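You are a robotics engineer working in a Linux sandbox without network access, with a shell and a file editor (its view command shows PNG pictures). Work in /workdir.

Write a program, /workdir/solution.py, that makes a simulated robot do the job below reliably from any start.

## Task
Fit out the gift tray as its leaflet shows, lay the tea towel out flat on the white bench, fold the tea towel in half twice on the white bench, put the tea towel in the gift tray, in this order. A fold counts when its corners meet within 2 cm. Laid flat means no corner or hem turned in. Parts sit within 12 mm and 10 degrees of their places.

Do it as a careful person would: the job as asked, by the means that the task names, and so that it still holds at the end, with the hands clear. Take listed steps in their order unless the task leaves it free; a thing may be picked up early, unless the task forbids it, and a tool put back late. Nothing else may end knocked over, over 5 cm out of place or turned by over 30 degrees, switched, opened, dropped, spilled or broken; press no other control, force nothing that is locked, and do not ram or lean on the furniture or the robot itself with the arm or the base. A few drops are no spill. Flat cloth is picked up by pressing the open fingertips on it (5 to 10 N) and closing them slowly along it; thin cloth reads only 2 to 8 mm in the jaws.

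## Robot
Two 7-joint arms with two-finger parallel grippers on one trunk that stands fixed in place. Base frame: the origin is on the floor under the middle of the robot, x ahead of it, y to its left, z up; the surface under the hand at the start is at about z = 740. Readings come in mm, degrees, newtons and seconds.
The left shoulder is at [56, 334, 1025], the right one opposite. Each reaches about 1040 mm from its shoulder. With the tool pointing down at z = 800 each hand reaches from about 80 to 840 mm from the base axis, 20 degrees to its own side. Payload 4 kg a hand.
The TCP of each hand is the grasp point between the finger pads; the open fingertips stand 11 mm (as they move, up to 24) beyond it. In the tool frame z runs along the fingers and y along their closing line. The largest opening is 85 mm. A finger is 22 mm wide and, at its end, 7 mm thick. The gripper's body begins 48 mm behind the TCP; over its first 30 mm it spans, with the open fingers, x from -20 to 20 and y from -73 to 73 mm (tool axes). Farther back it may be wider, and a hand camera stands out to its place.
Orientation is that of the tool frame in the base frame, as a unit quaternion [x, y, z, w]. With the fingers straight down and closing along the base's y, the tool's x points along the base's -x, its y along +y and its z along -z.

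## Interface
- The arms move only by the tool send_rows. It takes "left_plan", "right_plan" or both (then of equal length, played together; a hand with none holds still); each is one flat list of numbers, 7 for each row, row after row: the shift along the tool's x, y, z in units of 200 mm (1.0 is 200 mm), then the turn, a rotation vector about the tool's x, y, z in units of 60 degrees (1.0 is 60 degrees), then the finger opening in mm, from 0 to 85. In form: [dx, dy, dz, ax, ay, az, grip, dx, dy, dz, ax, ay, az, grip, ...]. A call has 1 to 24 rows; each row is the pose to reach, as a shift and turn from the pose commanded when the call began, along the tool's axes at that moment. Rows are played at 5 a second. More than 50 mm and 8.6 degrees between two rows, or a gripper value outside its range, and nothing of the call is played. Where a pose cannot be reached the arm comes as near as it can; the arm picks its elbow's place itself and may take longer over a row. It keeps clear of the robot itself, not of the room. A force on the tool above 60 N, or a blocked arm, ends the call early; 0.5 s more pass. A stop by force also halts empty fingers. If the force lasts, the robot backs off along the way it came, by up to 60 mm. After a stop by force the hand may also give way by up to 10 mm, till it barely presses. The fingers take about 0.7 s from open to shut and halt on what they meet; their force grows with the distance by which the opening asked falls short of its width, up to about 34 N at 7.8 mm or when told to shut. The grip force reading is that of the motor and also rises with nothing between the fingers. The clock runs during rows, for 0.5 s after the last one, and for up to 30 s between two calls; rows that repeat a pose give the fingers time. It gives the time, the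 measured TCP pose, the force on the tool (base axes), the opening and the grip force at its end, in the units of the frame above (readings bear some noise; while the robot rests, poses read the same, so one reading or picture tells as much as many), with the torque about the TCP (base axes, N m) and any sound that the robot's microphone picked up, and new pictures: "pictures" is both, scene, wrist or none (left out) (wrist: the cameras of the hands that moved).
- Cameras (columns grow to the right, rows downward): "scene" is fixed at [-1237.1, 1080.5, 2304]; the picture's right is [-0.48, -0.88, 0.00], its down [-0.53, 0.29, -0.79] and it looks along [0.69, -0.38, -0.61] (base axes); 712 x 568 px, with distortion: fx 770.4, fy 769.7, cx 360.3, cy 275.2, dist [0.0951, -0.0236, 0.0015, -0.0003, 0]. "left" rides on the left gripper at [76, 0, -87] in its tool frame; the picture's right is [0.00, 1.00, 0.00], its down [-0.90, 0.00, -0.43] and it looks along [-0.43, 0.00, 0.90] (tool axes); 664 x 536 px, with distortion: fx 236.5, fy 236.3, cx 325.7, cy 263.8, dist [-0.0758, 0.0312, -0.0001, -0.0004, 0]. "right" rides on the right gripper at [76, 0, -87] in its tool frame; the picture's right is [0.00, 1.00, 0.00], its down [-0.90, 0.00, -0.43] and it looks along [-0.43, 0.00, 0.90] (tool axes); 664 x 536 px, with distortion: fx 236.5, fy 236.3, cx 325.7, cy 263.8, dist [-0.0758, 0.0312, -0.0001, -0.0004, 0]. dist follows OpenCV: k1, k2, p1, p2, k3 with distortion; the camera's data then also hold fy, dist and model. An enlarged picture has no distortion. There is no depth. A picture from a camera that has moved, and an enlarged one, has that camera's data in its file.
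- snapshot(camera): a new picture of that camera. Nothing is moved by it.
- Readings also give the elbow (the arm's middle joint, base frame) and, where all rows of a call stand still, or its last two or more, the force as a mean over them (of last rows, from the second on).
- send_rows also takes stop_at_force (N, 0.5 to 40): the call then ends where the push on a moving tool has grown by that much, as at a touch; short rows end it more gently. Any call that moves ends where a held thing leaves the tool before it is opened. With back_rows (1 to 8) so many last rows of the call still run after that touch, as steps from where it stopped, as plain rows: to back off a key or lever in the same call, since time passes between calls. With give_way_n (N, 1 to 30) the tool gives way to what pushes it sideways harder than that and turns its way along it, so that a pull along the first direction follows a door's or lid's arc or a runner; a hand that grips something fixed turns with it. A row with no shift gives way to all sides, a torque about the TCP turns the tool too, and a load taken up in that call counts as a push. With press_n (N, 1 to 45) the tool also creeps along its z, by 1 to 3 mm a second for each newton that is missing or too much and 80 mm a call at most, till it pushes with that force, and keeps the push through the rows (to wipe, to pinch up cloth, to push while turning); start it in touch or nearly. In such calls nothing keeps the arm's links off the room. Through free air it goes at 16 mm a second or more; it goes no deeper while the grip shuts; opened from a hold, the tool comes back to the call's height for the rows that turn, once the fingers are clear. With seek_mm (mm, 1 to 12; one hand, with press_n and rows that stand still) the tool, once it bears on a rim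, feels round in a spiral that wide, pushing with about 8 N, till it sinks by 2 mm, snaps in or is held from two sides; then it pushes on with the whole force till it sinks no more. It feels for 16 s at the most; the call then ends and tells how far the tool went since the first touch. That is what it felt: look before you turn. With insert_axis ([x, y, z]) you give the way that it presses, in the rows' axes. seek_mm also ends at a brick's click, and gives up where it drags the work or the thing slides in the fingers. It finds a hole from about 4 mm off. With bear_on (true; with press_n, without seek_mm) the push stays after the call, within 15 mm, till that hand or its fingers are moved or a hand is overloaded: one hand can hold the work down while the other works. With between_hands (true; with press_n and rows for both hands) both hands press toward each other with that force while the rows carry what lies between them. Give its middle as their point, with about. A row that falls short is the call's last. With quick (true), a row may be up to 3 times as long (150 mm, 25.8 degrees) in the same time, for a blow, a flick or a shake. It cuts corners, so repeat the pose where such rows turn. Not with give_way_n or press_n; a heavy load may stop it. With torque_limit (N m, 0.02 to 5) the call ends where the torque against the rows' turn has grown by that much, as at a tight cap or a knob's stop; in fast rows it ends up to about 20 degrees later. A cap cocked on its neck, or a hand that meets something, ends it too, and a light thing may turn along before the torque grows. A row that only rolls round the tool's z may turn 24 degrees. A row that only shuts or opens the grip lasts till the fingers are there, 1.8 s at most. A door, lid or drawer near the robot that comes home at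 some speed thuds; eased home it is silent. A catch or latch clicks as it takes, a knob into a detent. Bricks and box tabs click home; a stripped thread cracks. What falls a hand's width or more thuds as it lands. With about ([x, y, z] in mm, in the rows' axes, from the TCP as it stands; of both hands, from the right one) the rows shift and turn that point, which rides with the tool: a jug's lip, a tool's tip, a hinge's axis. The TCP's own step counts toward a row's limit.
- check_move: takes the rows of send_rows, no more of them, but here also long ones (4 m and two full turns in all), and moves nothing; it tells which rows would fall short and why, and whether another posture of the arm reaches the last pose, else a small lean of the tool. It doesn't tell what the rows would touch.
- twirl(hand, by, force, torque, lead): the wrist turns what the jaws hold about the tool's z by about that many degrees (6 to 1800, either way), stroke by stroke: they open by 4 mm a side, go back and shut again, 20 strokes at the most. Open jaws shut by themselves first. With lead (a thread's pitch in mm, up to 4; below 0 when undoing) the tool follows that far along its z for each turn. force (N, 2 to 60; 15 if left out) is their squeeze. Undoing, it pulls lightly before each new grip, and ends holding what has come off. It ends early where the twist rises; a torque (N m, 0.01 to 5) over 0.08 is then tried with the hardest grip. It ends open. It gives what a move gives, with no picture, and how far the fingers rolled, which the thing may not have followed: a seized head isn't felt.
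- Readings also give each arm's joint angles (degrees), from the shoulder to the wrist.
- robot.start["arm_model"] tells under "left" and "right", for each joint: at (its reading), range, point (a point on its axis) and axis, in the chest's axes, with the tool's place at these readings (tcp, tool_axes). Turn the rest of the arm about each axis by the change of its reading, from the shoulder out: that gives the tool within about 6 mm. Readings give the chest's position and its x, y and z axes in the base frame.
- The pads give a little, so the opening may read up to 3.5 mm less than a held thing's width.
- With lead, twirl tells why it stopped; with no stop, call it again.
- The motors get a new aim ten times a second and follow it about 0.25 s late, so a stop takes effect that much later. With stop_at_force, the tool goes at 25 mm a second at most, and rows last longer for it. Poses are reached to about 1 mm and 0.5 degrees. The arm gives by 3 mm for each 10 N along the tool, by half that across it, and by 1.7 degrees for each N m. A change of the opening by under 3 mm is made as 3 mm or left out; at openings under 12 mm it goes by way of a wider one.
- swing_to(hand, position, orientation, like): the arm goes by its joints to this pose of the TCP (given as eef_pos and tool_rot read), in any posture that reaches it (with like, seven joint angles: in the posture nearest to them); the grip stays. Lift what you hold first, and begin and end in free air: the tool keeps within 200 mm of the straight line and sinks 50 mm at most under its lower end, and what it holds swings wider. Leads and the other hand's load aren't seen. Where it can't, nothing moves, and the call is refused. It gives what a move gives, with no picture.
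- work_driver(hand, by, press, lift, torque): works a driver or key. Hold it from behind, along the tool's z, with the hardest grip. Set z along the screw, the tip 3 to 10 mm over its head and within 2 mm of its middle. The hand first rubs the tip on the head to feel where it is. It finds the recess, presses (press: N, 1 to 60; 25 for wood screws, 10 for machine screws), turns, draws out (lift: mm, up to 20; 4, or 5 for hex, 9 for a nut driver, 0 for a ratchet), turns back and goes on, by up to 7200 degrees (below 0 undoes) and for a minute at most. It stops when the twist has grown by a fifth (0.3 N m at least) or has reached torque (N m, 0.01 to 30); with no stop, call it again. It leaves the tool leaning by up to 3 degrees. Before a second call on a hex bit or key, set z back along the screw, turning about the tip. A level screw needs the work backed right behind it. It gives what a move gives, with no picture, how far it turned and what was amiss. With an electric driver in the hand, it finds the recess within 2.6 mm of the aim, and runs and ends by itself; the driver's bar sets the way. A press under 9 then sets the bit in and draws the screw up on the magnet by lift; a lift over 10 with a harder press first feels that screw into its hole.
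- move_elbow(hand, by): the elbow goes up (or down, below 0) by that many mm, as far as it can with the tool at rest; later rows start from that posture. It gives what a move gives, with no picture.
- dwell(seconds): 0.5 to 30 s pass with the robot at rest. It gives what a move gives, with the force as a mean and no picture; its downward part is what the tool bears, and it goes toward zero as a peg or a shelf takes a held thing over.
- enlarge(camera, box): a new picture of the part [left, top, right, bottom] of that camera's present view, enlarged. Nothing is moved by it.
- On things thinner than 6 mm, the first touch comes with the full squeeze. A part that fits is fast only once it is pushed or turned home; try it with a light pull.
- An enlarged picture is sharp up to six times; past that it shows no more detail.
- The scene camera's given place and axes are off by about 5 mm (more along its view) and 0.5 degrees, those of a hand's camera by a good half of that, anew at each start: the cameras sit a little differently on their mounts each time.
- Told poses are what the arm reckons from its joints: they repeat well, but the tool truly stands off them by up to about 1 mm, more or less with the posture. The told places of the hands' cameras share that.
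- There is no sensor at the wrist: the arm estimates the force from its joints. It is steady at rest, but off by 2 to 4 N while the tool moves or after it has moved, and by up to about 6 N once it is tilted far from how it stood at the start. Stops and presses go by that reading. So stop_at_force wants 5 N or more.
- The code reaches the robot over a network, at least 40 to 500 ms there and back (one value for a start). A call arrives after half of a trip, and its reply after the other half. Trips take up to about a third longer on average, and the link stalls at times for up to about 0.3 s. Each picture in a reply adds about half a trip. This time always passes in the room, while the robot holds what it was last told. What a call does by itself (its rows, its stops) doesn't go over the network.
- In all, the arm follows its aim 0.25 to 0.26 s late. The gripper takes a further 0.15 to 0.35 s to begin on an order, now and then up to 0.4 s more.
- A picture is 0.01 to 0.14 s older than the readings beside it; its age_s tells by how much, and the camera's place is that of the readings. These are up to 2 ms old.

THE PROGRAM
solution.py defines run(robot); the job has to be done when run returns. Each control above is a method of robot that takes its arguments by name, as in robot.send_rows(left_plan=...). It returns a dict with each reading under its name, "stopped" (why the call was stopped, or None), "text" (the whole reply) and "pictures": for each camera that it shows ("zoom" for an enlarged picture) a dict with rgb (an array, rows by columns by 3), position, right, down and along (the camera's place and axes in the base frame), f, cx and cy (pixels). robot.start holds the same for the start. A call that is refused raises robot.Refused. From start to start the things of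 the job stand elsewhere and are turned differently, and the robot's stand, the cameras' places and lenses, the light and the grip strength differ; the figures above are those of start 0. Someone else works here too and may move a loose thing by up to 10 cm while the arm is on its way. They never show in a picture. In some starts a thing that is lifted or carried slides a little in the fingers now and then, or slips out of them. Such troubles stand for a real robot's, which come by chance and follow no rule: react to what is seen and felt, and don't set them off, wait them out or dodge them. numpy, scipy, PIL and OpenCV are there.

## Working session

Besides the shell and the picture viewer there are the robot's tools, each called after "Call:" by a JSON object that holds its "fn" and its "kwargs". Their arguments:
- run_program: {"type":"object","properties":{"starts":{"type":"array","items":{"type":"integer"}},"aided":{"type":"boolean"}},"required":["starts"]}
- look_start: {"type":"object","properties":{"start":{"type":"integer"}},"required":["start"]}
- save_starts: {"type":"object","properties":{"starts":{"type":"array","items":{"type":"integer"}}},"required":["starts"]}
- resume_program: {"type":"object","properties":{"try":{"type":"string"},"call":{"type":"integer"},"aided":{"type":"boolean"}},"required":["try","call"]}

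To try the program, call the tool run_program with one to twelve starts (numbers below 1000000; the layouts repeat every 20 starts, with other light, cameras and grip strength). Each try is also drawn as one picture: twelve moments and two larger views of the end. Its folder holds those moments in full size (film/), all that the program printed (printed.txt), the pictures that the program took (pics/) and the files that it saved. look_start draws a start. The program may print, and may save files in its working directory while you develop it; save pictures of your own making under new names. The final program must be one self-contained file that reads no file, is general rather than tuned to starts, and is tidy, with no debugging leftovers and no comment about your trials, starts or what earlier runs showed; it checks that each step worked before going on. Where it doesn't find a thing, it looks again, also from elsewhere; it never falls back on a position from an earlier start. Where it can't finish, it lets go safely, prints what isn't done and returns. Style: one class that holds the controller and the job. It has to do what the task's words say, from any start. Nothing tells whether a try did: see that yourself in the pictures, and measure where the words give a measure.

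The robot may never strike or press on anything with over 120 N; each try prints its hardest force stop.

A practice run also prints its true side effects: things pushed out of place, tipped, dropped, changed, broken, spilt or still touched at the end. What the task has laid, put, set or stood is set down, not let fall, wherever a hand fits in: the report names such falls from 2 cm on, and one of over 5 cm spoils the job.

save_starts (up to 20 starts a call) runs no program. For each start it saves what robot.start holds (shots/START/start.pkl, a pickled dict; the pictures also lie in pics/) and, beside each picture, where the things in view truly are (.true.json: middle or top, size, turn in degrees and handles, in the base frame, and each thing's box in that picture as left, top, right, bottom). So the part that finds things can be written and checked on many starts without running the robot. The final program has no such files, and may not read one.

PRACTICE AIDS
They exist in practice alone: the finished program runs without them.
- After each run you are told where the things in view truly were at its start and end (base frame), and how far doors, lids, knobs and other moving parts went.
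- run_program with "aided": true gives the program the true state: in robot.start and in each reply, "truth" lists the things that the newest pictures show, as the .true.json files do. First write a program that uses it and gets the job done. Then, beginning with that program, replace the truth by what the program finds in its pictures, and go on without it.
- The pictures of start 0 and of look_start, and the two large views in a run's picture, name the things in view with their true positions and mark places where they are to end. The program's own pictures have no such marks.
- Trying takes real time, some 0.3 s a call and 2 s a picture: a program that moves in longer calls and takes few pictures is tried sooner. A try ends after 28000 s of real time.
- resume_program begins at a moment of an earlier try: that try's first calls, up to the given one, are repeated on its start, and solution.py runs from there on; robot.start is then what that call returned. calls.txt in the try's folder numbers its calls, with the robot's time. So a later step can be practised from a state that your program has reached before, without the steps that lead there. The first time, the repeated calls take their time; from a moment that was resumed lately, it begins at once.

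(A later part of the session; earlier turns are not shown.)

```bash
cd /workdir/dev; cat p/2tray.py
```

```text
    # The tray and its parts

    def in_tray(self, x, y, z):
        return vec(self.tray + x * heading(self.skew) + y * heading(self.skew + 90), z)

    def survey(self):
        """Finds the tray, and with it the errors of the hands' cameras."""
        self.move({hand: [self.shifted(hand, vec(min(0, 430 - self.at[hand][0]), 0, max(0, 1080 - self.at[hand][2])))]
                   for hand in HANDS})
        self.swing('right', *PARKED['right'])
        self.swing('left', *camera_pose((480, 150), 1200, 180))
        self.search_tray()
        self.park('left')
        self.view(self.tray + (60, 0), 1130, hand='right')
        for hand in ('right', 'left'):
            views = [self.view(self.tray - 35 * heading(yaw), 1075, yaw, VIEW, hand) for yaw in (270, 180, 90)]
            fix, centre, angle, count = calibrate(views, self.tray, self.skew)
            if count > 45:
                self.fix[hand], self.tray, self.skew = fix, centre, angle
            if hand == 'right':
                self.park(hand)

    def search_tray(self):
        for place in ((480, 60), (520, -120), (450, 300)):
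            pic, places = self.view(place, 1200), raster((450, place[1] - 50), (300, 450), 4)
            contrast, centre, angle = best_rectangle(beige(tints(pic, places, RIM - 4, 0.6)), places,
                                                     (TRAY + 6, TRAY + 6), range(-40, 45, 5), 24, 2)
            if contrast > 0.5:
                self.tray, self.skew = centre, angle
                return
        raise Stuck("the gift tray wasn't found")

    def rim_seen(self, pic):
        """Measures the tray anew; tells whether it is in the picture."""
        centre, angle, points = fit_rim(pic, self.tray, self.skew, False)
        seen = np.bincount(points[:, 2].astype(int) % 2, minlength=2).min() > 2
        if seen:
            self.tray, self.skew = centre, angle
        return seen

    def view_tray(self):
        for yaw in (180, 150, 210):
            pic = self.view(self.in_tray(30, 40, 0)[:2], 1075, yaw + self.skew, VIEW)
            if self.rim_seen(pic):
                return pic
            self.search_tray()
        raise Stuck("the gift tray's rim can't be measured")

    def overviews(self):
        """Wide pictures of the bench, the parts' side first, each with the places in it that a hand can get at."""
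        for dx, dy in ((90, 680), (40, 250), (10, 560), (40, 800), (60, 0)):
            place = self.tray + (dx, dy)
            places = raster((self.tray[0] + 50, place[1]), (270, 390), 3)
            yield self.view(place, 1200), places, self.clear_of_leaflet(places)

    def clear_of_leaflet(self, places):
        x, y = np.moveaxis(places - self.tray, -1, 0)
        return (x < 90) | (y > 640) | (np.maximum(np.abs(x), np.abs(y)) < TRAY / 2 + 10)

    def carry(self, z, x, y):
        """Lifts the left hand's load to z and takes it over that place of the tray; tells whether it is still held."""
        here, goal = self.tip('left'), self.in_tray(x, y, z)
        way = [self.shifted('left', UP * 25), self.shifted('left', UP * (z - here[2]))]
        if here[1] > goal[1] + 300:
            way.append(pose((max(goal[0], 420), here[1] - 100, z), 180 + self.skew))
            way.append(pose((max(goal[0], 420), goal[1] + 200, z), 180 + self.skew))
        return self.go('left', *way, pose(goal, 180 + self.skew), rest=1) and self.holding('left')

    def find_divider(self):
        for pic, places, allowed in self.overviews():
            contrast, centre, angle = best_rectangle(purple(tints(pic, places, PART_TOP - 7, 0.6)) & allowed, places, (255, 8),
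                                                     range(-90, 90, 3), 10, 10)
            for _ in range(2 * (contrast > 0.45)):
                pic = self.view(centre - 35 * heading(180 + angle), 1075, 180 + angle, VIEW)
                guess, (centre, angle, length) = centre, fit_divider(pic, centre, angle)
                if abs(length - DIVIDER) < 10 and np.linalg.norm(centre - guess) < 15:
                    return centre, wrapped(angle, 0, 180)
        raise Stuck("the divider wasn't found standing")

    def take(self, top, axes, depth, opening, thickness):
        """Grips the thing whose top has that middle; tells whether it is in the fingers."""
        grasp = top + (depth - TIP) * axes[:, 2]
        self.go('left', (grasp - 45 * axes[:, 2], axes, opening), rest=2)
        if self.go('left', (grasp, axes), step=15, rest=1, stop_at_force=12):
            self.play({'left': [self.shifted('left', 0, BOX_GRIP * (thickness > BOX_GRIP))] * 3})
            if abs(self.width('left') - thickness) < 2.5:
                return True
        self.let_go('left', opening)
        return False

    def divider_seated(self):
        slot = self.in_tray(0, SLOT, 0)[:2]
        centre, angle, length = fit_divider(self.view_tray(), slot, self.skew)
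        return length > 230 and abs((centre - slot) @ heading(self.skew + 90)) < 6 and abs(angle - self.skew) < 3

    def seat_divider(self, offset):
        """Presses the divider, held that far from its middle, down lightly and jiggles it into its slots."""
        yaw = 180 + self.skew
        middle, k = self.in_tray(offset, SLOT, 800), np.arange(10)
        self.go('left', pose(middle, yaw), rest=2)
        self.play({'left': [self.shifted('left', 0)] * 6}, press_n=6)
        for size in (1, 1.7, 2.4, 3, 3, 4, 5, 6):
            if self.tip('left')[2] < 775 or self.width('left') < 1:
                break
            k += 10
            waves = size * np.sin(2 * np.pi * k[:, None] / (10, 6, 14))
            self.play({'left': [(vec(middle[:2] + wave[:2], self.at['left'][2]), downward(yaw + 0.3 * wave[2]), 0)
                                for wave in waves]}, press_n=6)
        self.play({'left': [self.shifted('left', 0)] * 4}, press_n=10)

    def fit_in_divider(self):
        for offset in (0, 45, -45, 20, 75, -75):
            centre, angle = self.find_divider()
            if not self.take(vec(centre + offset * heading(angle), PART_TOP), downward(180 + angle), 17, 13, 3):
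                continue
            if self.carry(850, offset, SLOT):
                self.rim_seen(self.picture('left', WIDE))
                self.seat_divider(offset)
            self.let_go('left', 16)
            if self.divider_seated():
                return
        raise Stuck("the divider isn't in its slots")

    def measure_box(self, colour, centre, angle):
        """Looks closely at a box: the middle and the axes of its lid, or None."""
        best = (0.0, None)
        for turn in (0, 25, -25):
            yaw = wrapped(angle + turn, 180, 180)
            pic = self.view(centre + turn * heading(yaw + 90), 960, yaw, CLOSE)
            places = raster(centre, 130, 2)
            contrast, centre, angle = spot_box(pic, colour, places, PART_TOP, self.clear_of_leaflet(places))
            if contrast < 0.3 and turn:
                break
            middle, axes, share = fit_lid(pic, centre, angle, (BOXES[colour][0], BOX_WIDTH), PART_TOP)
            if contrast > 0.3 and share > best[0] and axes[2, 2] > 0.75:
                best = (share, (middle, axes))
            if best[0] > 0.75:
                break
        return best[1]

    def find_box(self, colour):
        for pic, places, allowed in self.overviews():
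            contrast, centre, angle = spot_box(pic, colour, places, PART_TOP, allowed)
            lid = contrast > 0.22 and self.measure_box(colour, centre, angle)
            if lid:
                return lid
        raise Stuck(f"the {colour} box wasn't found")

    def box_seated(self, colour):
        """Looks whether the box is at its place, and feels with a light press whether it is all the way down."""
        pic = self.view_tray()
        goal = self.in_tray(BOXES[colour][1], BOX_ROW, PART_TOP)
        contrast, centre, angle = spot_box(pic, colour, raster(goal[:2], 90, 2), PART_TOP)
        if contrast < 0.2 or np.linalg.norm(centre - goal[:2]) > 11:
            return False
        self.go('left', (*pose(goal + 40 * UP, 180 + self.skew), 0), rest=2)
        self.go('left', pose(goal + UP, 180 + self.skew), step=12, stop_at_force=12)
        return self.tip('left')[2] < PART_TOP + 4

    def lower_box(self, colour):
        """Lowers the held box where the bay has most room for it and slides it to its place."""
        _, place, entry = BOXES[colour]
        yaw = 180 + self.skew
        for dx, dy in ((0, 0), (-4, -1), (4, -1), (0, -3), (-8, 0), (8, 0)):
            self.go('left', pose(self.in_tray(entry[0] + dx, entry[1] + dy, 828), yaw), rest=1)
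            if self.go('left', pose(self.in_tray(entry[0] + dx, entry[1] + dy, 788), yaw), step=12, stop_at_force=12):
                return self.go('left', pose(self.in_tray(entry[0] + dx, BOX_ROW, 788), yaw),
                               pose(self.in_tray(place, BOX_ROW, 788), yaw), step=10)
            self.go('left', self.shifted('left', UP * (830 - self.tip('left')[2])))
        self.go('left', pose(self.in_tray(0, -40, 830), yaw))
        self.go('left', pose(self.in_tray(0, -40, 774), yaw), step=12, stop_at_force=12)

    def fit_in_box(self, colour):
        for _ in range(6):
            middle, lid = self.find_box(colour)
            yaw = wrapped(bearing(lid[:, 0]), 180, 180)
            lean = np.degrees(np.arcsin(-lid[:2, 2] @ heading(yaw)))
            beside_divider = np.linalg.norm((middle - self.in_tray(0, BOX_ROW, 0))[:2] / (150, 30)) < 1
            if beside_divider and middle[2] < PART_TOP + 5:
                return self.box_seated(colour)
            depth = min(13, middle[2] - PART_TOP) if beside_divider else 13
            roll = np.degrees(np.arcsin(lid[:2, 2] @ heading(yaw + 90)))
            if not self.take(middle, downward(yaw, lean * (abs(lean) > 3.5), roll * (abs(roll) > 10)), depth, 62, BOX_WIDTH):
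                continue
            if self.carry(855, *BOXES[colour][2]):
                self.rim_seen(self.picture('left', WIDE))
                self.lower_box(colour)
            self.let_go('left', 56)
            if self.box_seated(colour):
                return True
        return False
```

```bash
cd /workdir/dev; cat p/3towel.py
```

```text
    # The towel's room on the bench

    def spot(self, x, y, height=0.0):
        """A place given from the bench's near edge and from the tray's side."""
        return vec(self.edge + x, self.side + y, BENCH + height)

    def over(self, hand):
        return self.tip(hand) - self.spot(0, 0)

    def depth(self, y):
        """How far it is from the near edge to the leaflet's foot."""
        return np.polyval(self.foot, np.clip(y, 20, 370))

    def measure_bench(self):
        """Finds the tray's side, the bench's near edge and the parts board."""
        self.view_tray()
        self.side = max(self.in_tray(x, TRAY / 2 + 3, 0)[1] for x in (-TRAY / 2, TRAY / 2))
        pic = self.view((self.tray[0], self.side + 300), 1200)
        places = raster((self.tray[0] - 150, self.side + 220), (170, 200), 1)
        lightness = np.median(np.nan_to_num(tints(pic, places, BENCH)[..., 2], nan=-2), axis=1)
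        self.edge = places[np.argmax(lightness > np.percentile(lightness, 70) - 0.25), 0, 0]
        places = raster(self.spot(200, 450)[:2], (170, 200), 2)
        tint = tints(pic, places, BENCH + 6, 1)
        board = ndimage.binary_opening((tint[..., 2] < -0.55) & (tint[..., 0] < 0) & (tint[..., 1] > 0.02), iterations=3)
        self.board = places[board][:, 1].min(initial=self.side + 500) - self.side
        self.foot = vec(0, 365)

    def measure_leaflet(self, pic, cloth):
        """Finds the line where the leaflet meets the bench, beside what the towel hides of it."""
        places = raster(self.spot(330, 190)[:2], (130, 200), 2)
        groove = ndimage.gaussian_filter1d(tints(pic, places, BENCH)[..., 2], 1.0, axis=0, order=2)
        hidden = cKDTree(cloth).query(places, distance_upper_bound=10)[0] < 10
        slants, lines = straight_edge(np.where(hidden, 0.1, np.nan_to_num(groove).clip(0, 0.012) / 0.012))
        best = np.argmax(lines.max(1))
        row = np.argmax(lines[best] > 0.7 * lines.max())
        if lines.max() > 0.35:
            self.foot = vec(slants[best], 200 + 2 * row - 190 * slants[best])

    def look(self, hand='left', leaflet=False):
        """Looks down on the bench for the towel: the places that it covers, its stripes and its butterflies."""
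        if hand == 'left' and not self.holding('right'):
            self.park('right')
        for x, y, z in ((235, 225, 1180), (200, 150, 1200)):
            pic = self.view(self.spot(x, y - 70 * (hand == 'right'))[:2], z - 40 * (hand == 'right'), 180, BROAD, hand)
            places = raster(self.spot(210, 300)[:2], (210, 297), 1.5)
            for again in (True, False)[not leaflet:]:
                towel = towel_in(pic, places, places[..., 0] < self.edge + self.depth(places[..., 1] - self.side) + 4)
                if again and len(towel[0]):
                    self.measure_leaflet(pic, towel[0])
            if len(towel[0]):
                return towel
        raise Stuck("the tea towel isn't on the bench")

    def off_leaflet(self, at, axes, opening=0):
        x, y, z = (at + hull(opening) @ axes.T - self.spot(0, 0)).T
        behind_tray = self.tray[0] - self.edge + TRAY / 2 + 45
        return np.all(z > 2 * (x - np.maximum(self.depth(y), behind_tray * (y < 0))))

    def clear(self, at, axes, opening):
        """Whether the hand has its fingertips over the bench and keeps off the tray, the leaflet and the parts board."""
        x, y, z = (at + hull(opening) @ axes.T - self.spot(0, 0)).T
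        tray = (y < 0) & (np.abs(x + self.edge - self.tray[0]) < TRAY / 2 + 12)
        tops = np.max([50 * tray, 10 * (y > self.board - 2), 28 * (y > self.board + 25)], axis=0)
        return x[:4].min() > -6 and not np.any((tops > 0) & (z < tops)) and self.off_leaflet(at, axes, opening)

    # Handling cloth

    def bear(self, ways, **options):
        """Moves hands that hold the cloth."""
        if not self.move(ways, **options) or not all(map(self.holding, ways)):
            raise Stuck("the tea towel was lost on the way")

    def hold(self, ways, **options):
        """Takes the cloth through each hand's (x, y, height, yaw) waypoints."""
        self.bear({hand: [reaching(hand, self.spot(*point[:3]), point[3]) for point in way] for hand, way in ways.items()}, **options)

    def line(self):
        """Where the middle of the line from the right hand to the left one is, and its bearing."""
        return vec((self.over('left') + self.over('right'))[:2] / 2, bearing(self.tip('left') - self.tip('right')))

    def carry_line(self, way):
        """Takes the line between the hands through (x, y, bearing, height, roll) waypoints; the hands turn and roll with it."""
        ways, back = {hand: [] for hand in HANDS}, turned(-self.line()[2] * UP)
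        for x, y, angle, height, roll in way:
            for hand in HANDS:
                axes = turned(angle * UP) @ turned(vec(roll, 0, 0)) @ back @ self.axes[hand]
                tip = self.spot(*(vec(x, y) + SIDE[hand] * self.apart() / 2 * heading(angle)), height)
                ways[hand].append(eased(hand, tip - TIP * axes[:, 2], axes, free=self.off_leaflet))
        self.bear(ways, step=25, rest=1)

    def touching(self, hand, place, yaws, opening=50, lean=0):
        """Pose with both open fingertips just over place, as near to that lean as arm and room allow; None if there is none."""
        for yaw in yaws:
            for angle in sorted(range(-34, 35, 2), key=lambda angle: abs(angle - lean)):
                at, axes = pose(vec(place, BENCH + 2 + 11 * abs(heading(angle)[1])), yaw, angle)
                if strain(hand, at, axes, 704) < 2 and abs(twist(hand, at, axes)) < 135 and self.clear(at, axes, opening):
                    return at, axes, opening

    def at_corner(self, hand, corner, slants=(0,)):
        """Pose for pinching up a corner with the fingers closing along its first hem, or at a slant to it; else None."""
        point, closing, ridge = corner
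        yaw = wrapped(ridge, 180 + bearing(point - SHOULDER[hand][:2]), 180)
        for slant in slants:
            for inset in (38, 57):
                touch = self.touching(hand, point + inset * heading(closing) + STRIPE * heading(ridge), yaw + slant + vec(0, 180))
                if touch:
                    return touch

    def press(self, poses, force):
        """Sets each hand's fingertips down at its pose."""
        if not all(poses.values()):
            raise Stuck("the tea towel lies out of reach")
        middle = np.mean([at for at, _, _ in poses.values()], axis=0)
        if not self.move({hand: [(at + 75 * UP + 25 * unit(at - middle), axes, opening), (at - 6 * axes[:, 2], axes)]
                          for hand, (at, axes, opening) in poses.items()}):
            raise Stuck("the hands don't get at the tea towel")
        self.play({hand: [self.shifted(hand, 0)] * 7 for hand in poses}, press_n=force)
        self.yaw.update({hand: bearing(self.axes[hand][:, 1]) - 90 for hand in poses})

    def stroke(self, poses, drags, force=5):
        """Drags the cloth under each hand's pose along the bench."""
        self.press(poses, force)
        count = 3 + int(max(map(np.linalg.norm, drags.values())) / 8)
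        self.play({hand: [self.shifted(hand, vec(min(1, k / count) * vec(drags[hand]), 0)) for k in range(1, count + 2)] for hand in poses},
                  press_n=force)
        self.move({hand: [self.shifted(hand, 90 * UP)] for hand in poses})

    def nip(self, hands):
        """Closes the pressed fingers on the cloth and lifts it a little; tells which hands have missed it."""
        self.play({hand: [self.shifted(hand, 0, self.grip[hand] * share) for share in (0.8, 0.6, 0.4, 0.2, 0, 0)] for hand in hands}, press_n=8)
        self.play({hand: [self.shifted(hand, height * UP) for height in (2.5, 2.5, 2.5, 8, 16, 25)] for hand in hands})
        return [hand for hand in hands if not self.holding(hand)]

    def pinch(self, poses):
        """Pinches up the cloth under each hand's pose."""
        for _ in range(2):
            self.press(poses, 8)
            poses = {hand: poses[hand] for hand in self.nip(poses)}
            if not poses:
                return
        raise Stuck("the tea towel wasn't pinched up")

    def pinch_corners(self, corners):
        self.pinch({hand: self.at_corner(hand, corner, (0, 30, -30, 60, -60)) for hand, corner in corners.items()})

    def release(self, *hands, opening=42, rise=15, back=0):
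        """Opens the fingers without their digging into what lies below, and takes them away."""
        self.play({hand: [self.shifted(hand, UP * share * opening / 2 * abs(self.axes[hand][2, 1]), opening) for share in (0.5, 1, 1)]
                   for hand in hands})
        ways = {hand: [self.shifted(hand, height * UP - back * self.axes[hand][:, 2]) for height in (rise, 90)] for hand in hands}
        if not self.move(ways):
            self.move({hand: way[1:] for hand, way in ways.items()})

    def put_down(self):
        """Sets down in the middle of the towel's room whatever the hands still hold, and takes them away."""
        hands = list(filter(self.holding, HANDS))
        self.move({hand: [self.shifted(hand, 0, 0 if hand in hands else 42)] * 2
                   + [self.shifted(hand, UP * max(0, 130 - self.over(hand)[2]))] for hand in HANDS})
        for hand in HANDS:
            if hand not in hands and self.axes[hand][2, 2] > -0.4:
                self.go(hand, self.shifted(hand, 150 * UP))
                self.swing(hand, *self.abreast(hand, 270))
            if hand not in hands and (hand == 'right' or hands):
                self.park(hand)
        if hands:
            half = np.clip(self.apart() / 2, 95, 130) * (len(hands) - 1)
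            self.move({hand: [self.abreast(hand, half, 220)] for hand in hands})
            self.move({hand: [reaching(hand, self.spot(190, 220 + SIDE[hand] * half, height), FACING[hand]) for height in (480, 30)]
                       for hand in hands})
            self.release(*hands)

    def apart(self):
        return np.linalg.norm(self.tip('left') - self.tip('right'))

    def stretch(self, most):
        """Draws the hands apart till the cloth between them is taut; tells how far apart they may be."""
        middle, line = (self.tip('left') + self.tip('right')) / 2, unit(self.tip('left') - self.tip('right'))
        pulls, span = [], self.apart()
        while True:
            pulls.append((vec(self.reply['right_wrist_force']) - self.reply['left_wrist_force']) @ line / 2)
            if pulls[-1] - min(pulls) > 2.7 or span > most or not all(map(self.holding, HANDS)):
                return span - 7
            span += 8
            self.move({hand: [self.shifted(hand, middle + SIDE[hand] * span / 2 * line - self.tip(hand))] for hand in HANDS}, rest=1)

    def draw_pair(self, way, y, span, **options):
        """Takes the middle of the line between the hands through (x, height) waypoints."""
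        self.hold({hand: [(x, y + SIDE[hand] * span / 2, height, self.yaw[hand]) for x, height in way] for hand in HANDS}, **options)

    def settle(self):
        self.read(self.robot.dwell(seconds=1.5))

    # Getting hold of a long hem

    def abreast(self, hand, out=140, y=275):
        return reaching(hand, vec(480, y + SIDE[hand] * out, 1280), FACING[hand])

    def lift_heap(self, cloth, stripes):
        """Pinches up with the left hand the sharpest corner that it can get at, or else any part of the towel."""
        corners = [(point, *hems[::order]) for point, *hems in tips(cloth, stripes) for order in (1, -1)
                   if point[0] < self.edge + self.depth(point[1] - self.side) - 25]
        inner = cloth[np.argsort(np.linalg.norm(cloth - self.spot(165, 230)[:2], axis=1))[::300]]
        corners += [(point - (STRIPE, 38), 90, 0) for point in inner]
        self.pinch_corners({'left': next((corner for corner in corners if self.at_corner('left', corner)), corners[0])})
        self.hold({'left': [(*self.over('left')[:2], 100, self.yaw['left'])]})
        self.go('left', self.abreast('left'))

    def lowest_point(self, holder):
        """Brings the hanging towel's lowest point to the height of the other hand's camera and finds it from two sides."""
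        hand, (place, way, _, asides) = OTHER[holder], HANGING[holder]
        eyes, points = [], []
        for _ in range(10):
            eye = vec(place + asides[0] * heading(way + 90) - 280 * heading(way), EYE - CAMERA[0])
            self.go(hand, level(eye, way, CAMERA[2]), rest=2)
            if not self.holding(holder):
                break
            pic = self.picture(hand)
            point = hanging_tip(pic, place, way, asides[0] - 15 if hand == 'right' else 140)
            rise = min(-60 if point is None else 45 if point[2] < EYE + 8 else EYE + 30 - point[2], HIGHEST - self.tip(holder)[2])
            if point is None or abs(rise) > 20 and not points:
                eyes, points = [], []
                self.go(holder, self.shifted(holder, rise * UP), step=25)
                continue
            eyes, points, asides = eyes[-1:] + [pic['position']], points[-1:] + [point], asides[::-1]
            if len(points) == 2 and np.linalg.norm(crossing(eyes, points)[:2] - place) < 150:
                return crossing(eyes, points)
        raise Stuck("the hanging tea towel's lowest corner wasn't seen")

    def take_lowest(self, holder, height):
        """Lets the towel hang from one hand and grips its lowest corner with the other; tells how far down that was."""
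        hand, (place, way, joints, _) = OTHER[holder], HANGING[holder]
        self.go(hand, (*self.abreast(hand, 270), 85))
        self.swing(hand, *level(vec(place, 1090), way, 200), joints)
        hang = pose(vec(place, height), 180 + bearing(place - SHOULDER[holder][:2]) - 90 * SIDE[holder], 0, 75 * SIDE[holder])
        if holder == 'left':
            self.go(holder, hang)
        else:
            self.swing(holder, *hang, (49, 15, 0, 50, 0, 40, 90))
        self.settle()
        for _ in range(3):
            corner = self.lowest_point(holder) + 20 * UP
            self.go(hand, level(corner - 45 * UP, way, 60), level(corner - 25 * UP, way, 10), level(corner, way, -4), step=25, rest=1)
            self.play({hand: [self.shifted(hand, 0, 0)] * 5})
            if self.holding(hand):
                length = np.linalg.norm(self.at['left'] - self.at['right'])
                self.move({hand: [self.abreast(hand)] for hand in HANDS})
                return length
            self.go(hand, self.shifted(hand, -40 * (UP + self.axes[hand][:, 2]), 85))
        raise Stuck("the hanging tea towel's lowest corner wasn't gripped")

    def take_diagonal(self):
        """Goes hand after hand to the lowest corner till the hands hold opposite corners; tells how far these are apart."""
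        holder = 'left'
        for count in range(5):
            length = self.take_lowest(holder, HIGHEST if count else 1450)
            if not all(map(self.holding, HANDS)):
                break
            if count and length > 472 - 10 * count:
                return length
            self.play({holder: [self.shifted(holder, 0, 60)] * 4})
            holder = OTHER[holder]
        raise Stuck("opposite corners of the tea towel weren't found")

    def take_hem(self, span):
        """Lays the towel down doubled along its diagonal and gets hold of both ends of the long hem that lies on top."""
        far, self.yaw = min(370, self.depth(200), self.depth(370)) - 5, dict(FACING)
        self.draw_pair([(far, 310)], 35 + span / 2, span - 10, rest=2)
        span = self.stretch(500)
        self.draw_pair([(far, 268), (far - 60, 235), (90, 60)], 35 + span / 2, span, step=28)
        self.hold({'left': [(70, 35 + span, 40, FACING['left'])], 'right': [(70, 35, 14, FACING['right'])]})
        self.release('right')
        cloth, stripes, _ = self.look('right', leaflet=True)
        if sum(extent(stripe) ** 2 * np.sign(np.subtract(*ends(stripe))[0]) for stripe in stripes[:4]) < 0:
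            self.pinch_corners({'right': outermost(cloth, stripes, -30)})
            return
        self.pinch_corners({'right': outermost(cloth, stripes, -100)})
        self.release('left')
        self.pinch_corners({'left': outermost(cloth[cloth[:, 0] >= min(self.edge + 135, cloth[:, 0].max())], stripes, 30)})

    # Laying the towel out

    def lay_by_hem(self, way):
        """Lets the towel hang from its held hem and lays it down, away from the robot (way 1) or toward it (-1)."""
        room, middle = min(self.depth(0), self.depth(TOWEL[1]), 365), min(self.board + 19, 500) / 2
        turn = 90 - self.line()[2]
        lifts = {hand: (*self.over(hand)[:2], 70, self.yaw[hand]) for hand in HANDS}
        self.yaw = {hand: yaw + turn * (yaw != FACING[hand]) for hand, yaw in self.yaw.items()}
        start, span = -16 if way > 0 else room - 5, min(self.apart() - 5, 395)
        self.hold({hand: [lifts[hand], (170, middle + SIDE[hand] * span / 2, 375, self.yaw[hand])] for hand in HANDS}, rest=2)
        span = self.stretch(420)
        self.draw_pair([(start, 338)], middle, span, step=28)
        self.settle()
        if way < 0:
            self.draw_pair([(start, 310), (start - 75, 265), (60, 55), (22, 22)], middle, span, step=28)
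            return self.release(*HANDS)
        # The free hem goes down past the bench's edge, so that it is drawn up onto the bench and can't turn in.
        end = min(room - 6, 335) - STRIPE
        self.draw_pair([(start, 255), (start + 70, 240), (end - 25, 45), (end, 24)], middle, span, step=28)
        poses = {hand: self.touching(hand, self.tip(hand)[:2] - (0, 9 * SIDE[hand]), [self.yaw[hand]], 40) for hand in HANDS}
        if all(poses.values()) and self.move({hand: [(at - 3 * axes[:, 2], axes)] for hand, (at, axes, _) in poses.items()}):
            self.play({hand: [self.shifted(hand, vec(0, SIDE[hand] * out, 0), opening)
                              for opening, out in ((0, 0), (0, 0), (14, 0), (28, 4), (42, 10), (42, 18), (42, 24), (42, 26))]
                       for hand in HANDS}, press_n=4)
        self.release(*HANDS)

    def smooth(self, cloth, hem, narrow):
        """Strokes the corners of a long hem outward, to draw out the pleats that the fingers have left."""
        poses, drags = {}, {}
        for (hand, (point, along, across)), lack in zip(hem_corners(cloth, hem)[0].items(), np.clip(narrow, 0, 12)):
            poses[hand] = self.touching(hand, point + 12 * heading(along) + STRIPE * heading(across), [wrapped(across, 180, 180)], 0)
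            drags[hand] = -(TOWEL[1] + 3 - extent(hem)) / 2 * heading(along) - lack * heading(across)
        self.stroke(poses, drags)

    def spread(self):
        """Lays the towel out flat; gives its stripes, the far one first, and its butterflies."""
        lays, smoothed, squared = 0, 0, 0
        for count in range(40):
            cloth, stripes, marks = self.look(leaflet=count < 2)
            hems = sorted((stripe for stripe in stripes[:2] if extent(stripe) > 280), key=lambda stripe: -stripe[:, 0].mean())
            flaws = [flaw(cloth, hem) for hem in hems]
            laid = len(hems) == 2 and lies_square(hems)
            if laid and max(*flaws, narrowing(hems).max() - 4) < min(5 + squared, 12):
                return hems, marks
            squared += laid
            try:
                if laid and min(flaws) < 12 and max(flaws) < 26 and smoothed < 2:
                    smoothed += 1
                    self.smooth(cloth, hems[np.argmax(flaws)], narrowing(hems))
                    continue
                for k in np.argsort(np.maximum(flaws, 8), kind='stable')[:2 * (lays < 5)]:
                    corners, beyond = hem_corners(cloth, hems[k])
                    if flaws[k] < 30 and all(self.at_corner(hand, corners[hand]) for hand in HANDS):
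                        lays, smoothed = lays + 1, 0
                        self.pinch_corners(corners)
                        self.lay_by_hem(-1 if beyond else 1)
                        break
                else:
                    lays, smoothed = 0, 0
                    self.lift_heap(cloth, stripes)
                    self.take_hem(self.take_diagonal())
                    self.lay_by_hem(-1)
            except Stuck as trouble:
                self.note(trouble)
                self.put_down()
        raise Stuck("the tea towel isn't laid flat")

    # Folding the towel and putting it away

    def folded(self, size):
        """Looks at the folded towel and checks its outline."""
        cloth, stripes, marks = self.look()
        cloth = cloth[cloth[:, 1] > self.side + 24]
        excess = oblong(cloth)[1] - size
        if excess.max() > 13 or excess.min() < -20:
            raise Stuck("the tea towel's corners don't meet")
        return cloth, stripes, marks

    def bring_in_reach(self, corners, marks):
        """Draws the flat towel toward the tray till the right hand can pinch its middle; tells where its corners then count."""
        middles = corners.mean(1)
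        way = next((way for way in range(0, 130, 10) if self.touching('right', middles[1] - (0, way), [180])), 0)
        if not way:
            return corners
        self.stroke({hand: self.touching(hand, middle - (0, 45), [270], 30) for hand, middle in zip(HANDS, middles)},
                    {hand: (0, -way - 14) for hand in HANDS}, 8)
        return followed(corners, marks, self.look()[2])

    def fold_once(self, corners, marks):
        """Lifts the flat towel by the middles of its long hems and lays it down doubled, the fold toward the tray."""
        corners = self.bring_in_reach(corners, marks)
        yaw = bearing((corners[:, 0] - corners[:, 1]).sum(0)) + 90
        self.pinch({hand: self.touching(hand, middle, [yaw]) for hand, middle in zip(HANDS, corners.mean(1))})
        x = min(172, self.depth(100) - 166, self.depth(370) - 166)
        self.carry_line([(*self.line(), 60, 0)] + [(x, y, 0, height, roll) for y, height, roll in (
            (380, 240, 35), (380, 240, 35), (345, 190, 40), (200, 60, 50), (160, 15, 50), (112, 8, 50))])
        self.release(*HANDS, opening=30, rise=4, back=35)

    def doubled(self, corners, marks):
        """Looks at the doubled towel: the places that it covers, and how far its lower half juts out at the far and near hem."""
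        cloth, stripes, moved = self.folded((TOWEL[0], TOWEL[1] / 2))
        upper, dyed = followed(corners[:, 0], marks, moved), np.concatenate(stripes)
        out = heading(bearing(upper[0] - upper[1]) + 90)
        juts = []
        for end in upper:
            along = (dyed[np.abs((dyed - end) @ (out[1], -out[0])) < 25] - end) @ out
            juts.append(along.max() if along.max() > 3 else min(along.max(), TOWEL[1] - 6 + 2 * along.min()))
        return cloth, vec(juts)

    def true_up(self, cloth, jut):
        """Strokes the upper half along the lower one by that much."""
        middle, size, turn, _ = oblong(cloth)
        out = heading(turn + 90)
        self.stroke({'left': self.touching('left', middle + np.sign(jut) * (size[1] / 2 - 50) * out, [270 + turn], 75)}, {'left': jut * out})

    def pinch_doubled(self, cloth):
        """Pinches up both layers of the doubled towel at the ends of its middle line; tells whether the lower one has come along."""
        middle, _, turn, _ = oblong(cloth)
        out = heading(turn + 90)
        along = (cloth[np.abs((cloth - middle) @ heading(turn)) < 25] - middle) @ out
        hem, fold = middle + np.percentile(along, 99.7) * out, middle + np.percentile(along, 0.3) * out
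        self.pinch({'left': self.touching('left', hem - 11.5 * out, [270 + turn], lean=18),
                    'right': self.touching('right', fold + 10 * out, [270 + turn])})
        self.carry_line([(*self.line(), 55, 0)])
        tint = tints(self.picture('left', BELOW), hem + raster((0, -18), (5, 7), 1) @ (heading(turn), out), BENCH + 1)
        self.wedge = np.median(tint[..., 0] + 0.7 * tint[..., 1])
        return self.wedge < 0.04

    def fold_again(self):
        """Turns the doubled towel, held by its middle line, and lays it down with the new fold toward the tray."""
        start, x = self.line(), np.clip(self.depth(200) - 190, 135, 200)
        self.carry_line([(*(start + share * ((x, 110, 0) - start)), 190, 0) for share in np.linspace(0, 1, 7)]
                        + [(x, y, 0, height, roll) for y, height, roll in (
                            (360, 175, 35), (360, 175, 35), (325, 135, 40), (220, 45, 50), (190, 16, 50), (150, 10, 50))])
        self.release(*HANDS, opening=32, rise=4, back=35)
        return self.folded((TOWEL[1] / 2, TOWEL[0] / 2))[0]

    def stow(self, cloth):
        """Scoops the folded towel up by its last fold and draws it over the boxes into the tray's wide bay."""
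        middle, size, turn, _ = oblong(cloth)
        folds = {hand: middle + SIDE[hand] * 88 * heading(turn) - size[1] / 2 * heading(turn + 90) for hand in HANDS}

        def scoop(*steps):
            return {hand: [scooping(vec(folds[hand] + (0, y), BENCH + z), opening) for y, z, opening in steps] for hand in HANDS}
        self.move({hand: [(way[0][0] + (25 * SIDE[hand], 0, 0), *way[0][1:]), way[1]] for hand, way in scoop((-12, 120, 46), (-12, 50, 46)).items()}, rest=1)
        self.move(scoop((-12, 1, 46)), step=15, rest=1)
        self.move(scoop((35, 0.5, 46)), step=10, rest=1)
        self.play(scoop(*[(35, 1, opening) for opening in (36, 26, 16, 0, 0)]))
        x, y, angle = self.line()
        self.carry_line([(x, y + 45, angle, 75, -10), (x, y + 45, angle, 230, -25)]
                        + [(*(self.in_tray(0, y, 0) - self.spot(0, 0))[:2], self.skew, height, roll - 50) for y, height, roll in (
                            (130, 230, 15), (120, 168, 15), (40, 110, 10), (-35, 55, 3), (-72, 17, 0))])
        # The trailing fingers brush the upright fold over as they leave.
        self.play({hand: [self.shifted(hand, vec(-y * heading(self.skew + 90), z), 26)
                          for y, z in ((0, 0), (0, 0), (8, 1), (18, 4), (27, 12), (30, 30), (30, 70), (30, 110))] for hand in HANDS})

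    def fetch(self):
        """Takes the towel from the tray by one of its butterflies and sets it down on the bench."""
        self.park('right')
        places = raster(self.tray, 200, 1.5)
        printed = places[ndimage.binary_opening(green(tints(self.view(self.tray, 1150, 180, BROAD), places, TRAY_FLOOR + 12, 0.8)), iterations=2)]
        if not len(printed):
            raise Stuck("the tea towel wasn't found")
        place = printed[np.argmin(np.linalg.norm(printed - self.in_tray(0, -32, 0)[:2], axis=1))]
        self.go('left', (*pose(vec(place, PART_TOP + 25), 180), 50))
        self.go('left', pose(vec(place, TRAY_FLOOR), 180), step=12, stop_at_force=12)
        self.play({'left': [self.shifted('left', 0)] * 4}, press_n=8)
        self.nip(['left'])
        self.go('left', self.shifted('left', 430 * UP))
        self.put_down()
```

```bash
cd /workdir/dev; cat dbg.py fbase.py g3.py; cat t37.py; cat caps.py; cat lk.py t48.py
```

```text
import pickle, time, sys
np.set_printoptions(precision=1, suppress=True, linewidth=200)
LOG = open('log.txt', 'w')
_print = print
def print(*a):
    _print(*a, file=LOG, flush=True)
SHORT = {'purple card divider': 'div', 'pink notelet box': 'pink', 'blue seal box': 'blue', 'yellow peg box': 'yellow', 'gift tray': 'tray', 'tea towel': 'towel', 'gift set leaflet': 'leaflet', 'gift parts board': 'board'}
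class Spy:
    def __init__(self, robot):
        self.r = robot; self.start = robot.start; self.Refused = robot.Refused; self.truth = {}; self.n = 0; self.tag = ''; self.calls = 0; self.job = None; self.t = 0
        self.take(robot.start)
    def take(self, r):
        self.t = r.get('t', self.t)
        for t in r.get('truth') or []:
            if 'centre' in t:
                o = self.truth.get(t['name'])
                if o and t['name'] != 'tea towel' and (np.linalg.norm(np.subtract(o['centre'], t['centre'])) > 2.5 or abs(o['tilt'] - t['tilt']) > 2):
                    print('      [%s %s y%d t%d]' % (SHORT.get(t['name']), np.array(t['centre'], int), t['yaw'], t['tilt']))
                self.truth[t['name']] = t
    def __getattr__(self, name):
        f = getattr(self.r, name)
        def call(**k):
            try: r = f(**k)
            except self.Refused as e:
                print('   refused', name, str(e)[:200]); raise
            self.take(r); self.calls += 1
            if time.time() - T0 > LIMIT: print("TIME UP"); raise SystemExit
            if r.get('stopped'): print('   #%d stopped:' % self.calls, r['stopped'][:110].split("; the comm")[0][8:])
            for cam, p in (r.get('pictures') or {}).items():
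                self.n += 1
                q = dict(p); q['rgb'] = cv2.imencode('.jpg', np.ascontiguousarray(p['rgb']), [cv2.IMWRITE_JPEG_QUALITY, 98, cv2.IMWRITE_JPEG_SAMPLING_FACTOR, cv2.IMWRITE_JPEG_SAMPLING_FACTOR_444])[1]
                keep = {a: b for a, b in vars(self.job).items() if a not in ('robot', 'reply')}
                pickle.dump(dict(pic=q, truth=dict(self.truth), tag=self.tag, args=k, job=keep, call=self.calls), open('cap%03d_%s.pkl' % (self.n, self.tag), 'wb'))
            return r
        return call
def brief(x):
    if isinstance(x, (tuple, list)): return '(' + ' '.join(brief(y) for y in x) + ')'
    if isinstance(x, dict): return '{..}' if 'rgb' in x or len(x) > 4 else '{' + ' '.join('%s:%s' % (k[0], brief(v)) for k, v in x.items()) + '}'
    if isinstance(x, np.ndarray): return str(x) if x.size < 5 else 'R(y%.1f t%.0f)' % (bearing(x[:, 0]), np.degrees(np.arccos(min(1, abs(x[2, 2]))))) if x.shape == (3, 3) else str(x.round().astype(int).tolist()) if x.size <= 12 else 'arr'
    if isinstance(x, (float, np.floating)): return '%.1f' % x
    return str(x)[:60]
class Dbg(GiftJob):
    def __init__(self, robot):
        super().__init__(Spy(robot)); self.robot.job = self
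    def true(self, name): return self.robot.truth.get(name)
    def picture(self, hand, box=None):
        f = sys._getframe(1)
        while f.f_code.co_name in ('view', '<listcomp>', 'traced', 'overviews'): f = f.f_back
        self.robot.tag = f.f_code.co_name.replace('_', '')
        return super().picture(hand, box)
    def scene(self, tag):
        self.robot.tag = tag; self.robot.snapshot(camera='scene')
    def show(self, tag, h):
        s = self.reply
        print('#%d' % self.robot.calls, tag, 't', s['t'], h[0], self.tip(h).round(1), 'F', s[h + '_wrist_force'], 'w', s[h + '_grip_width'], 'gf', s[h + '_grasp_force'])
    def play(self, paths, **o):
        ok = super().play(paths, **o)
        if not ok and not self.reply['stopped']:
            for h, p in paths.items(): print('   #%d short' % self.robot.calls, h, self.at[h].round(), 'for', p[-1][0].round(), np.round(self.reply[h + '_joint angles']))
        return ok
    def corners(self):
        t = self.true('tea towel')
        if not t: return
        c = np.array(t['own_corners'])
        print('     true', c.astype(int).tolist(), t['lies_open'], 'top', t['top_z'])
        return c
def trace(*names):
    for n in names:
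        def make(n):
            f = getattr(Dbg, n)
            def traced(self, *a, **k):
                r = f(self, *a, **k)
                print('#%d t%d' % (self.robot.calls, self.robot.t), n, brief(a)[:110], '->', brief(r)[:150], *(('tray', self.tray, brief(self.skew)) if n in ('rim_seen', 'survey') else ()))
                return r
            setattr(Dbg, n, traced)
        make(n)
T0, LIMIT = time.time(), 2400
T0, LIMIT = time.time(), 2700
def pairs(c): return [int(np.linalg.norm(c[i] - c[j])) for i, j in ((0, 1), (3, 2), (0, 3), (1, 2), (0, 2), (1, 3))]
def ints(a): return str(np.round(np.array(a, float)).astype(int).tolist()).replace(' ', '')
class T(Dbg):
    fails = 0
    def note(self, e):
        print('#%d t%d !! %s' % (self.robot.calls, self.robot.t, e)); self.fails += 1
        if self.fails > 8: raise SystemExit
    def tc(self): return np.array(self.true('tea towel')['own_corners']) - self.spot(0, 0)
    def joints(self, h): return h[0] + ints(self.reply[h + '_joint angles'])
    def look(self, hand='left', leaflet=False):
        cloth, stripes, marks = super().look(hand, leaflet); m, s, a, g = oblong(cloth); t = self.true('tea towel'); c = self.tc()
        print('#%d t%d look%s' % (self.robot.calls, self.robot.t, hand[0]), ints(s), 'a%.0f' % a, ['%d/%d' % (extent(p), flaw(cloth, p)) for p in sorted(stripes[:2], key=lambda p: -p[:, 0].mean()) if extent(p) > 100],
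              'n' + ints(narrowing(stripes[:2])) if len(stripes) > 1 and extent(stripes[1]) > 280 else '', 'm%d' % len(marks), '|', t['lies_open'], ints(c), ints(pairs(c)))
        return cloth, stripes, marks
    def press(self, poses, force):
        super().press(poses, force); self.z = {h: self.over(h)[2] for h in poses}
    def play(self, paths, **o):
        r = super().play(paths, **o)
        if o.get('press_n') == 8: self.w = {h: self.width(h) for h in HANDS}
        return r
    def nip(self, hands):
        r = super().nip(hands)
        print('#%d   pinch' % self.robot.calls, *['%s %s y%d l%d z%.0f w%.1f>%.1f' % (h[0], ints(self.over(h)[:2]), self.yaw.get(h, 0) % 360, np.degrees(np.arccos(min(1, -self.axes[h][2, 2]))), getattr(self, 'z', {}).get(h, 0), self.w[h], self.width(h)) for h in hands])
        return r
    def swing(self, hand, at, axes, like=None):
        r = super().swing(hand, at, axes, like)
        if not r or like is not None and np.abs(np.subtract(like, self.reply[hand + '_joint angles'])).max() > 35: print('      swing', r, self.joints(hand))
        return r
    def lowest_point(self, holder):
        try: p = super().lowest_point(holder)
        except Stuck as e:
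            if not self.holding(holder): raise
            p = None
        c = self.tc() + self.spot(0, 0); low = c[np.argmin(c[:, 2])]
        print('#%d t%d  low' % (self.robot.calls, self.robot.t), holder[0], 'z%d' % self.tip(holder)[2], 'err', None if p is None else ints(p - low), ints(low - self.tip(holder)))
        return low if p is None or np.linalg.norm(p - low) > 60 else p
    def take_lowest(self, holder, height):
        r = super().take_lowest(holder, height)
        print('#%d   grab L%d' % (self.robot.calls, r), 'w%.1f' % self.width(OTHER[holder])); return r
    def stretch(self, b):
        a = self.apart(); r = super().stretch(b); print('      stretch %d -> %d' % (a, r)); return r
    def lay_by_hem(self, way):
        print('      LAY', way); super().lay_by_hem(way)
    def stroke(self, poses, drags, force=5):
        print('      STROKE', sys._getframe(1).f_code.co_name, *[h[0] + ints(p[0][:2] - self.spot(0, 0)[:2]) + '+' + ints(drags[h]) for h, p in poses.items() if p]); super().stroke(poses, drags, force)
LIMIT = 3400
class X(T):
    def folded(self, size):
        cloth, stripes, marks = self.look(); cloth = cloth[cloth[:, 1] > self.side + 24]
        if np.abs(oblong(cloth)[1] - size).max() > 60: raise Stuck('far from folded')
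        return cloth, stripes, marks
    def snap(self, tag, *hands):
        for h in hands: self.robot.tag = tag; self.robot.enlarge(camera=h, box=[166, 200, 486, 440])
    def offs(self, order):
        c = self.tc(); return ' '.join(ints(c[a, :2] - c[b, :2]) for a, b in order)
    def cycle(self):
        hems, marks = self.spread(); corners = np.array([ends(hem) for hem in hems]); c = self.tc()
        k = [[np.argmin(np.linalg.norm(c[:, :2] + self.spot(0, 0)[:2] - p, axis=1)) for p in row] for row in corners]   # [far, near][left, right]
        one = [(k[0][1], k[0][0]), (k[1][1], k[1][0])]; two = [(k[1][0], k[0][0]), (k[1][1], k[0][1])]
        print('FLAT t%d foot' % self.robot.t, self.foot * (100, 1), self.true('tea towel')['lies_open'], 'middle err', ints([corners[i].mean(0) - self.spot(0, 0)[:2] - c[k[i], :2].mean(0) for i in (0, 1)]))
        self.fold_once(corners, marks)
        for n in range(4):
            try: cloth, juts = self.doubled(corners, marks)
            except Stuck as e:
                if 'upper' not in str(e): raise
                print('      (%s)' % e); cloth, juts = self.folded((313, 216))[0], vec(5, 5)
            print('FOLD1' if not n else 'TRUED', 'juts', ints(juts), 'true lower-upper', self.offs(one))
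            if 3 < juts.mean() < 11 or n == 3 or self.rng.random() < 0.25 and not n: break
            self.true_up(cloth, juts.mean() - 6 if juts.mean() > 3 else min(juts.mean() - 6, -11))
        for n in range(3):
            ok = self.pinch_doubled(cloth); print('WEDGE %.3f' % self.wedge, ok)
            if ok or n == 2: break
            self.carry_line([(*self.line(), 12, 0)]); self.release(*HANDS, opening=50)
            cloth = self.folded((313, 216))[0]; print('RETRY true', self.offs(one))
        cloth = self.fold_again(); print('FOLD2 t%d' % self.robot.t, pairs(self.tc()), 'halves', self.offs(one), 'sides', self.offs(two), 'size', ints(oblong(cloth)[1]))
        self.stow(cloth); self.park('right'); self.view_tray()
        print('STOWED t%d' % self.robot.t, pairs(self.tc()), 'halves', self.offs(one), 'sides', self.offs(two), ints(self.tc() + self.spot(0, 0) - vec(self.tray, 744)), self.true('tea towel')['top_z'])
        self.robot.tag = 'stowed'; self.robot.enlarge(camera='left', box=list(CLOSE))
        if time.time() - T0 > LIMIT - 500: raise SystemExit
        self.fetch()
def run(robot):
    j = X(robot); j.rng = np.random.default_rng(int(j.at['left'][0] * 10))
    j.survey()
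    try:
        j.fit_in_divider()
        for colour in BOXES: print('BOX', colour, j.fit_in_box(colour))
    except Stuck as e: print('TRAY STUCK', e)
    j.measure_bench(); print('END bench t%d' % j.robot.t, int(j.edge), int(j.side), j.board)
    try:
        while True:
            try: j.cycle()
            except Stuck as e:
                j.note(e); j.put_down()
                if 'on the bench' in str(e):
                    try: j.fetch()
                    except Stuck as e: j.note(e)
            except Exception:
                import traceback; j.note(traceback.format_exc()[-600:]); j.put_down()
    except SystemExit: pass
from fake import *
import itertools
G=load()
def marks(j,c,n=5): return [j.spot(c[0]+dx,c[1]+dy)[:2] for dx in (-80,0,80) for dy in (160,80,0,-80,-160)[:n]]
for n,((tx,ty,depth),keep) in enumerate(itertools.product(LAYOUTS+((380,-130,400),(380,-30,400),(430,-30,318)),HANDS[:1])):
    r=Fake(); j=G['X'](r); j.rng=np.random.default_rng(0)
    j.tray=vec(tx,ty); j.edge,j.side,j.board,j.foot=tx-199,ty+135,470,vec(0,depth)
    for h in HANDS: j.swing(h,*PARKED[h])
    r.truth=[dict(name='tea towel',centre=[0,0,0],own_corners=[[530,260,1040],[500,0,1200],[560,0,1100],[530,0,1350]],lies_open=.3,top_z=0,tilt=0,yaw=0)]; j.robot.take(dict(truth=r.truth))
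    ap=(299,370) if keep=='right' else (299,205)
    tri=np.array([(70,35),(70,535),ap]); pts=raster((200,300),(200,290),2).reshape(-1,2); pts=pts[[cv2.pointPolygonTest(np.float32(tri),tuple(map(float,p)),False)>0 for p in pts[:]]]
    k=vec(70,35) if keep=='right' else vec(70,535); d=unit(k-ap); nn=heading(bearing(d)+90); nn*=-np.sign(nn[0])
    st=np.array([ap+d*s+nn*(18+w) for s in range(0,400,2) for w in (-3,0,3)])
    O=j.spot(0,0)[:2]; X=min(depth-160,184)
    q=[(rect(j,(200,260),(150,150)),[]),(pts+O,[st+O]),flat(j,(160,240),l=405),flat(j,(160,240),l=415),flat(j,(X,245),l=420),flat(j,(X,245))]
    x1=min(172,depth-166); x2=np.clip(depth-190,135,200)
    def look(hand='left',leaflet=False):
        if hand=='left' and not j.holding('right'): j.park('right')
        j.go(hand,(*reaching(hand,j.spot(159,225-70*(hand=='right'),330-40*(hand=='right')),180),85)); 
        f=sys._getframe(1); who=f.f_code.co_name
        if who=='bring_in_reach': return None,None,marks(j,(X,245+j.drag))
        if who=='folded':
            if f.f_back.f_code.co_name=='fold_again': return rect(j,(x2,215),(216,156)),[],[]
            return rect(j,(x1,210),(313,226)),[rect(j,(x1+k*138,210),(6,226)) for k in (-1,1)],marks(j,(x1,90),2)
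        return (*(q.pop(0) if len(q)>1 else q[0]),marks(j,(X,245)))
    j.look=look; j.measure_bench=lambda:0; j.view_tray=lambda:0; j.survey=lambda:0; j.fetch=lambda:0
    def picture(hand,box=None): return dict(position=j.at[hand]+j.axes[hand]@CAMERA)
    j.picture=picture; G['tints']=lambda *a:np.zeros((3,3,3))
    def ht(pic,place,way,lm):
        h='left' if way>0 else 'right'; z=j.tip(h)[2]-(380 if h=='left' else 470); return vec(place,z) if z<1077 else None
    G['hanging_tip']=ht
    def note(e): print('NOTE',e)
    j.note=note
    j.lowest_point=lambda h:G['GiftJob'].lowest_point(j,h)
    st0=j.stroke
    def st1(p,d,force=5): j.drag=list(d.values())[0][1]; st0(p,d,force)
    j.stroke=st1
    gaps={}; play=j.play
    def pl(paths,**o):
        if len(paths)==2:
            for (a,A,_),(b,B,_) in zip(paths['left'],paths['right']):
                s=np.linspace(100,310,8)[:,None]; g=np.linalg.norm((a-s*A[:,2])[:,None]-(b-s*B[:,2]),axis=-1).min()
                if g<165: w=r.where(); gaps[w]=int(min(gaps.get(w,999),g))
        return play(paths,**o)
    j.play=pl
    try: j.cycle()
    except G['Stuck'] as e: print('STUCK',e)
    print(tx,ty,depth,keep,int(r.r['t']),len(q),*[(k,v) for k,v in r.bad.items() if 'lowest' not in k[0] and 'look' not in k[0]],gaps)
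import pickle, glob, cv2, numpy as np
def cap(f):
    d = pickle.load(open(f, 'rb')); p = d['pic']
    p['rgb'] = cv2.imdecode(p['rgb'], cv2.IMREAD_COLOR)
    d['file'] = f
    return d
def caps(pattern): return [cap(f) for f in sorted(glob.glob('/workdir/runs/' + pattern))]
def sheet(ims, cols, w, out='/workdir/v/m.png', labels=None):
    h = int(max(w * im.shape[0] / im.shape[1] for im in ims)); tiles = []
    for i, im in enumerate(ims):
        if im.dtype != np.uint8: im = np.clip(im, 0, 255).astype(np.uint8)
        if im.ndim == 2: im = np.dstack([im] * 3)
        t = np.zeros((h, w, 3), np.uint8); r = cv2.resize(im[..., ::-1], (w, int(w * im.shape[0] / im.shape[1])), interpolation=cv2.INTER_AREA); t[:r.shape[0]] = r
        if labels: cv2.putText(t, str(labels[i]), (3, 13), 0, 0.45, (0, 0, 255), 1)
        tiles.append(t)
    while len(tiles) % cols: tiles.append(tiles[0] * 0)
    cv2.imwrite(out, np.vstack([np.hstack(tiles[i:i + cols]) for i in range(0, len(tiles), cols)]))
def name(d): return d['file'].split('/')[-2].replace('_start', 's') + '/' + d['file'].split('/')[-1][3:-4]
exec(open('/workdir/dev/p/0head.py').read())
np.set_printoptions(precision=1,suppress=True,linewidth=250)
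def pic_of(d):
    h=d['args']['camera']
    q=corrected(d['pic'],d['job']['fix'][h])
    return dict(q,white=d['job']['white'][h] if h in d['job']['white'] else bench_colour(q))
def ortho(q,P,z):
    uv=project(q,lift(P,z)).astype(np.float32); return cv2.remap(q['rgb'],uv[...,0],uv[...,1],1)
import sys
from caps import *
ims=[];lab=[]
D=sum([caps(p+'/cap*look*') for p in sys.argv[1].split(',')],[])
if len(sys.argv)>2: D=eval('D'+sys.argv[2]) if sys.argv[2][0]=='[' else [d for d in D if d['call'] in eval(sys.argv[2])]
cols=int(sys.argv[3]) if len(sys.argv)>3 else 5
for d in D:
    q=pic_of(d); j=d['job']; P=raster((j["edge"]+210,j["side"]+300),(210,298),1.5)
    cl,st,mk=towel_in(q,P,P[...,0]<j["edge"]+np.polyval(j["foot"] if j["foot"][1]!=290 else (0,400),np.clip(P[...,1]-j["side"],20,370))+4); im=ortho(q,P,743).copy()
    def px(p): return tuple(int(v) for v in np.round((p-P[0,0])/1.5)[::-1])
    if len(cl):
        m=np.zeros(P.shape[:2],bool); m[tuple(np.round((cl-P[0,0])/1.5).astype(int).T)]=1; im[m&~ndimage.binary_erosion(m)]=(255,0,0)
    for c in d['truth']['tea towel']['own_corners']: cv2.circle(im,px(vec(c[:2])),4,(0,120,255),1)
    fc=tips(cl,st) if len(cl) else []; fc=[c for c in fc if c[0][0]<j['edge']+370]
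    for i,c in enumerate(fc[:4]):
        cv2.line(im,px(c[0]),px(c[0]+36*heading(c[1])),(0,200,0) if i==0 else (255,160,0),2); cv2.line(im,px(c[0]),px(c[0]+18*heading(c[2])),(0,200,0) if i==0 else (255,160,0),2)
    ims.append(im[::-1,::-1]); lab.append(name(d)[3:].split('/')[0]+' #%d '%d['call']+' '.join('%d'%flaw(cl,p) for p in st[:2] if extent(p)>380))
sheet(ims[:30],cols,1600//cols,labels=lab)
import sys
from caps import *
ims=[];lab=[]
for spec in sys.argv[1].split(','):
    run,calls=spec.split(':'); calls=[int(c) for c in calls.split('+')]
    for d in caps(run+'/cap*look*'):
        if d['call'] not in calls: continue
        q=pic_of(d); j=d['job']; c=np.array(d['truth']['tea towel']['own_corners'])
        for k,p in enumerate(c):
            P=raster(p[:2],60,0.5); im=ortho(q,P,743).copy()
            u=project(q,p); V=project(q,lift(P,743.)); i=np.unravel_index(np.argmin(np.linalg.norm(V-u,axis=-1)),P.shape[:2])
            cv2.circle(im,(int(i[1]),int(i[0])),4,(255,0,0),1)
            ims.append(im[::-1,::-1]); lab.append(name(d).split('/')[0][3:]+' #%d c%d z%d'%(d['call'],k,p[2]-740))
sheet(ims,8,220,labels=lab)
```

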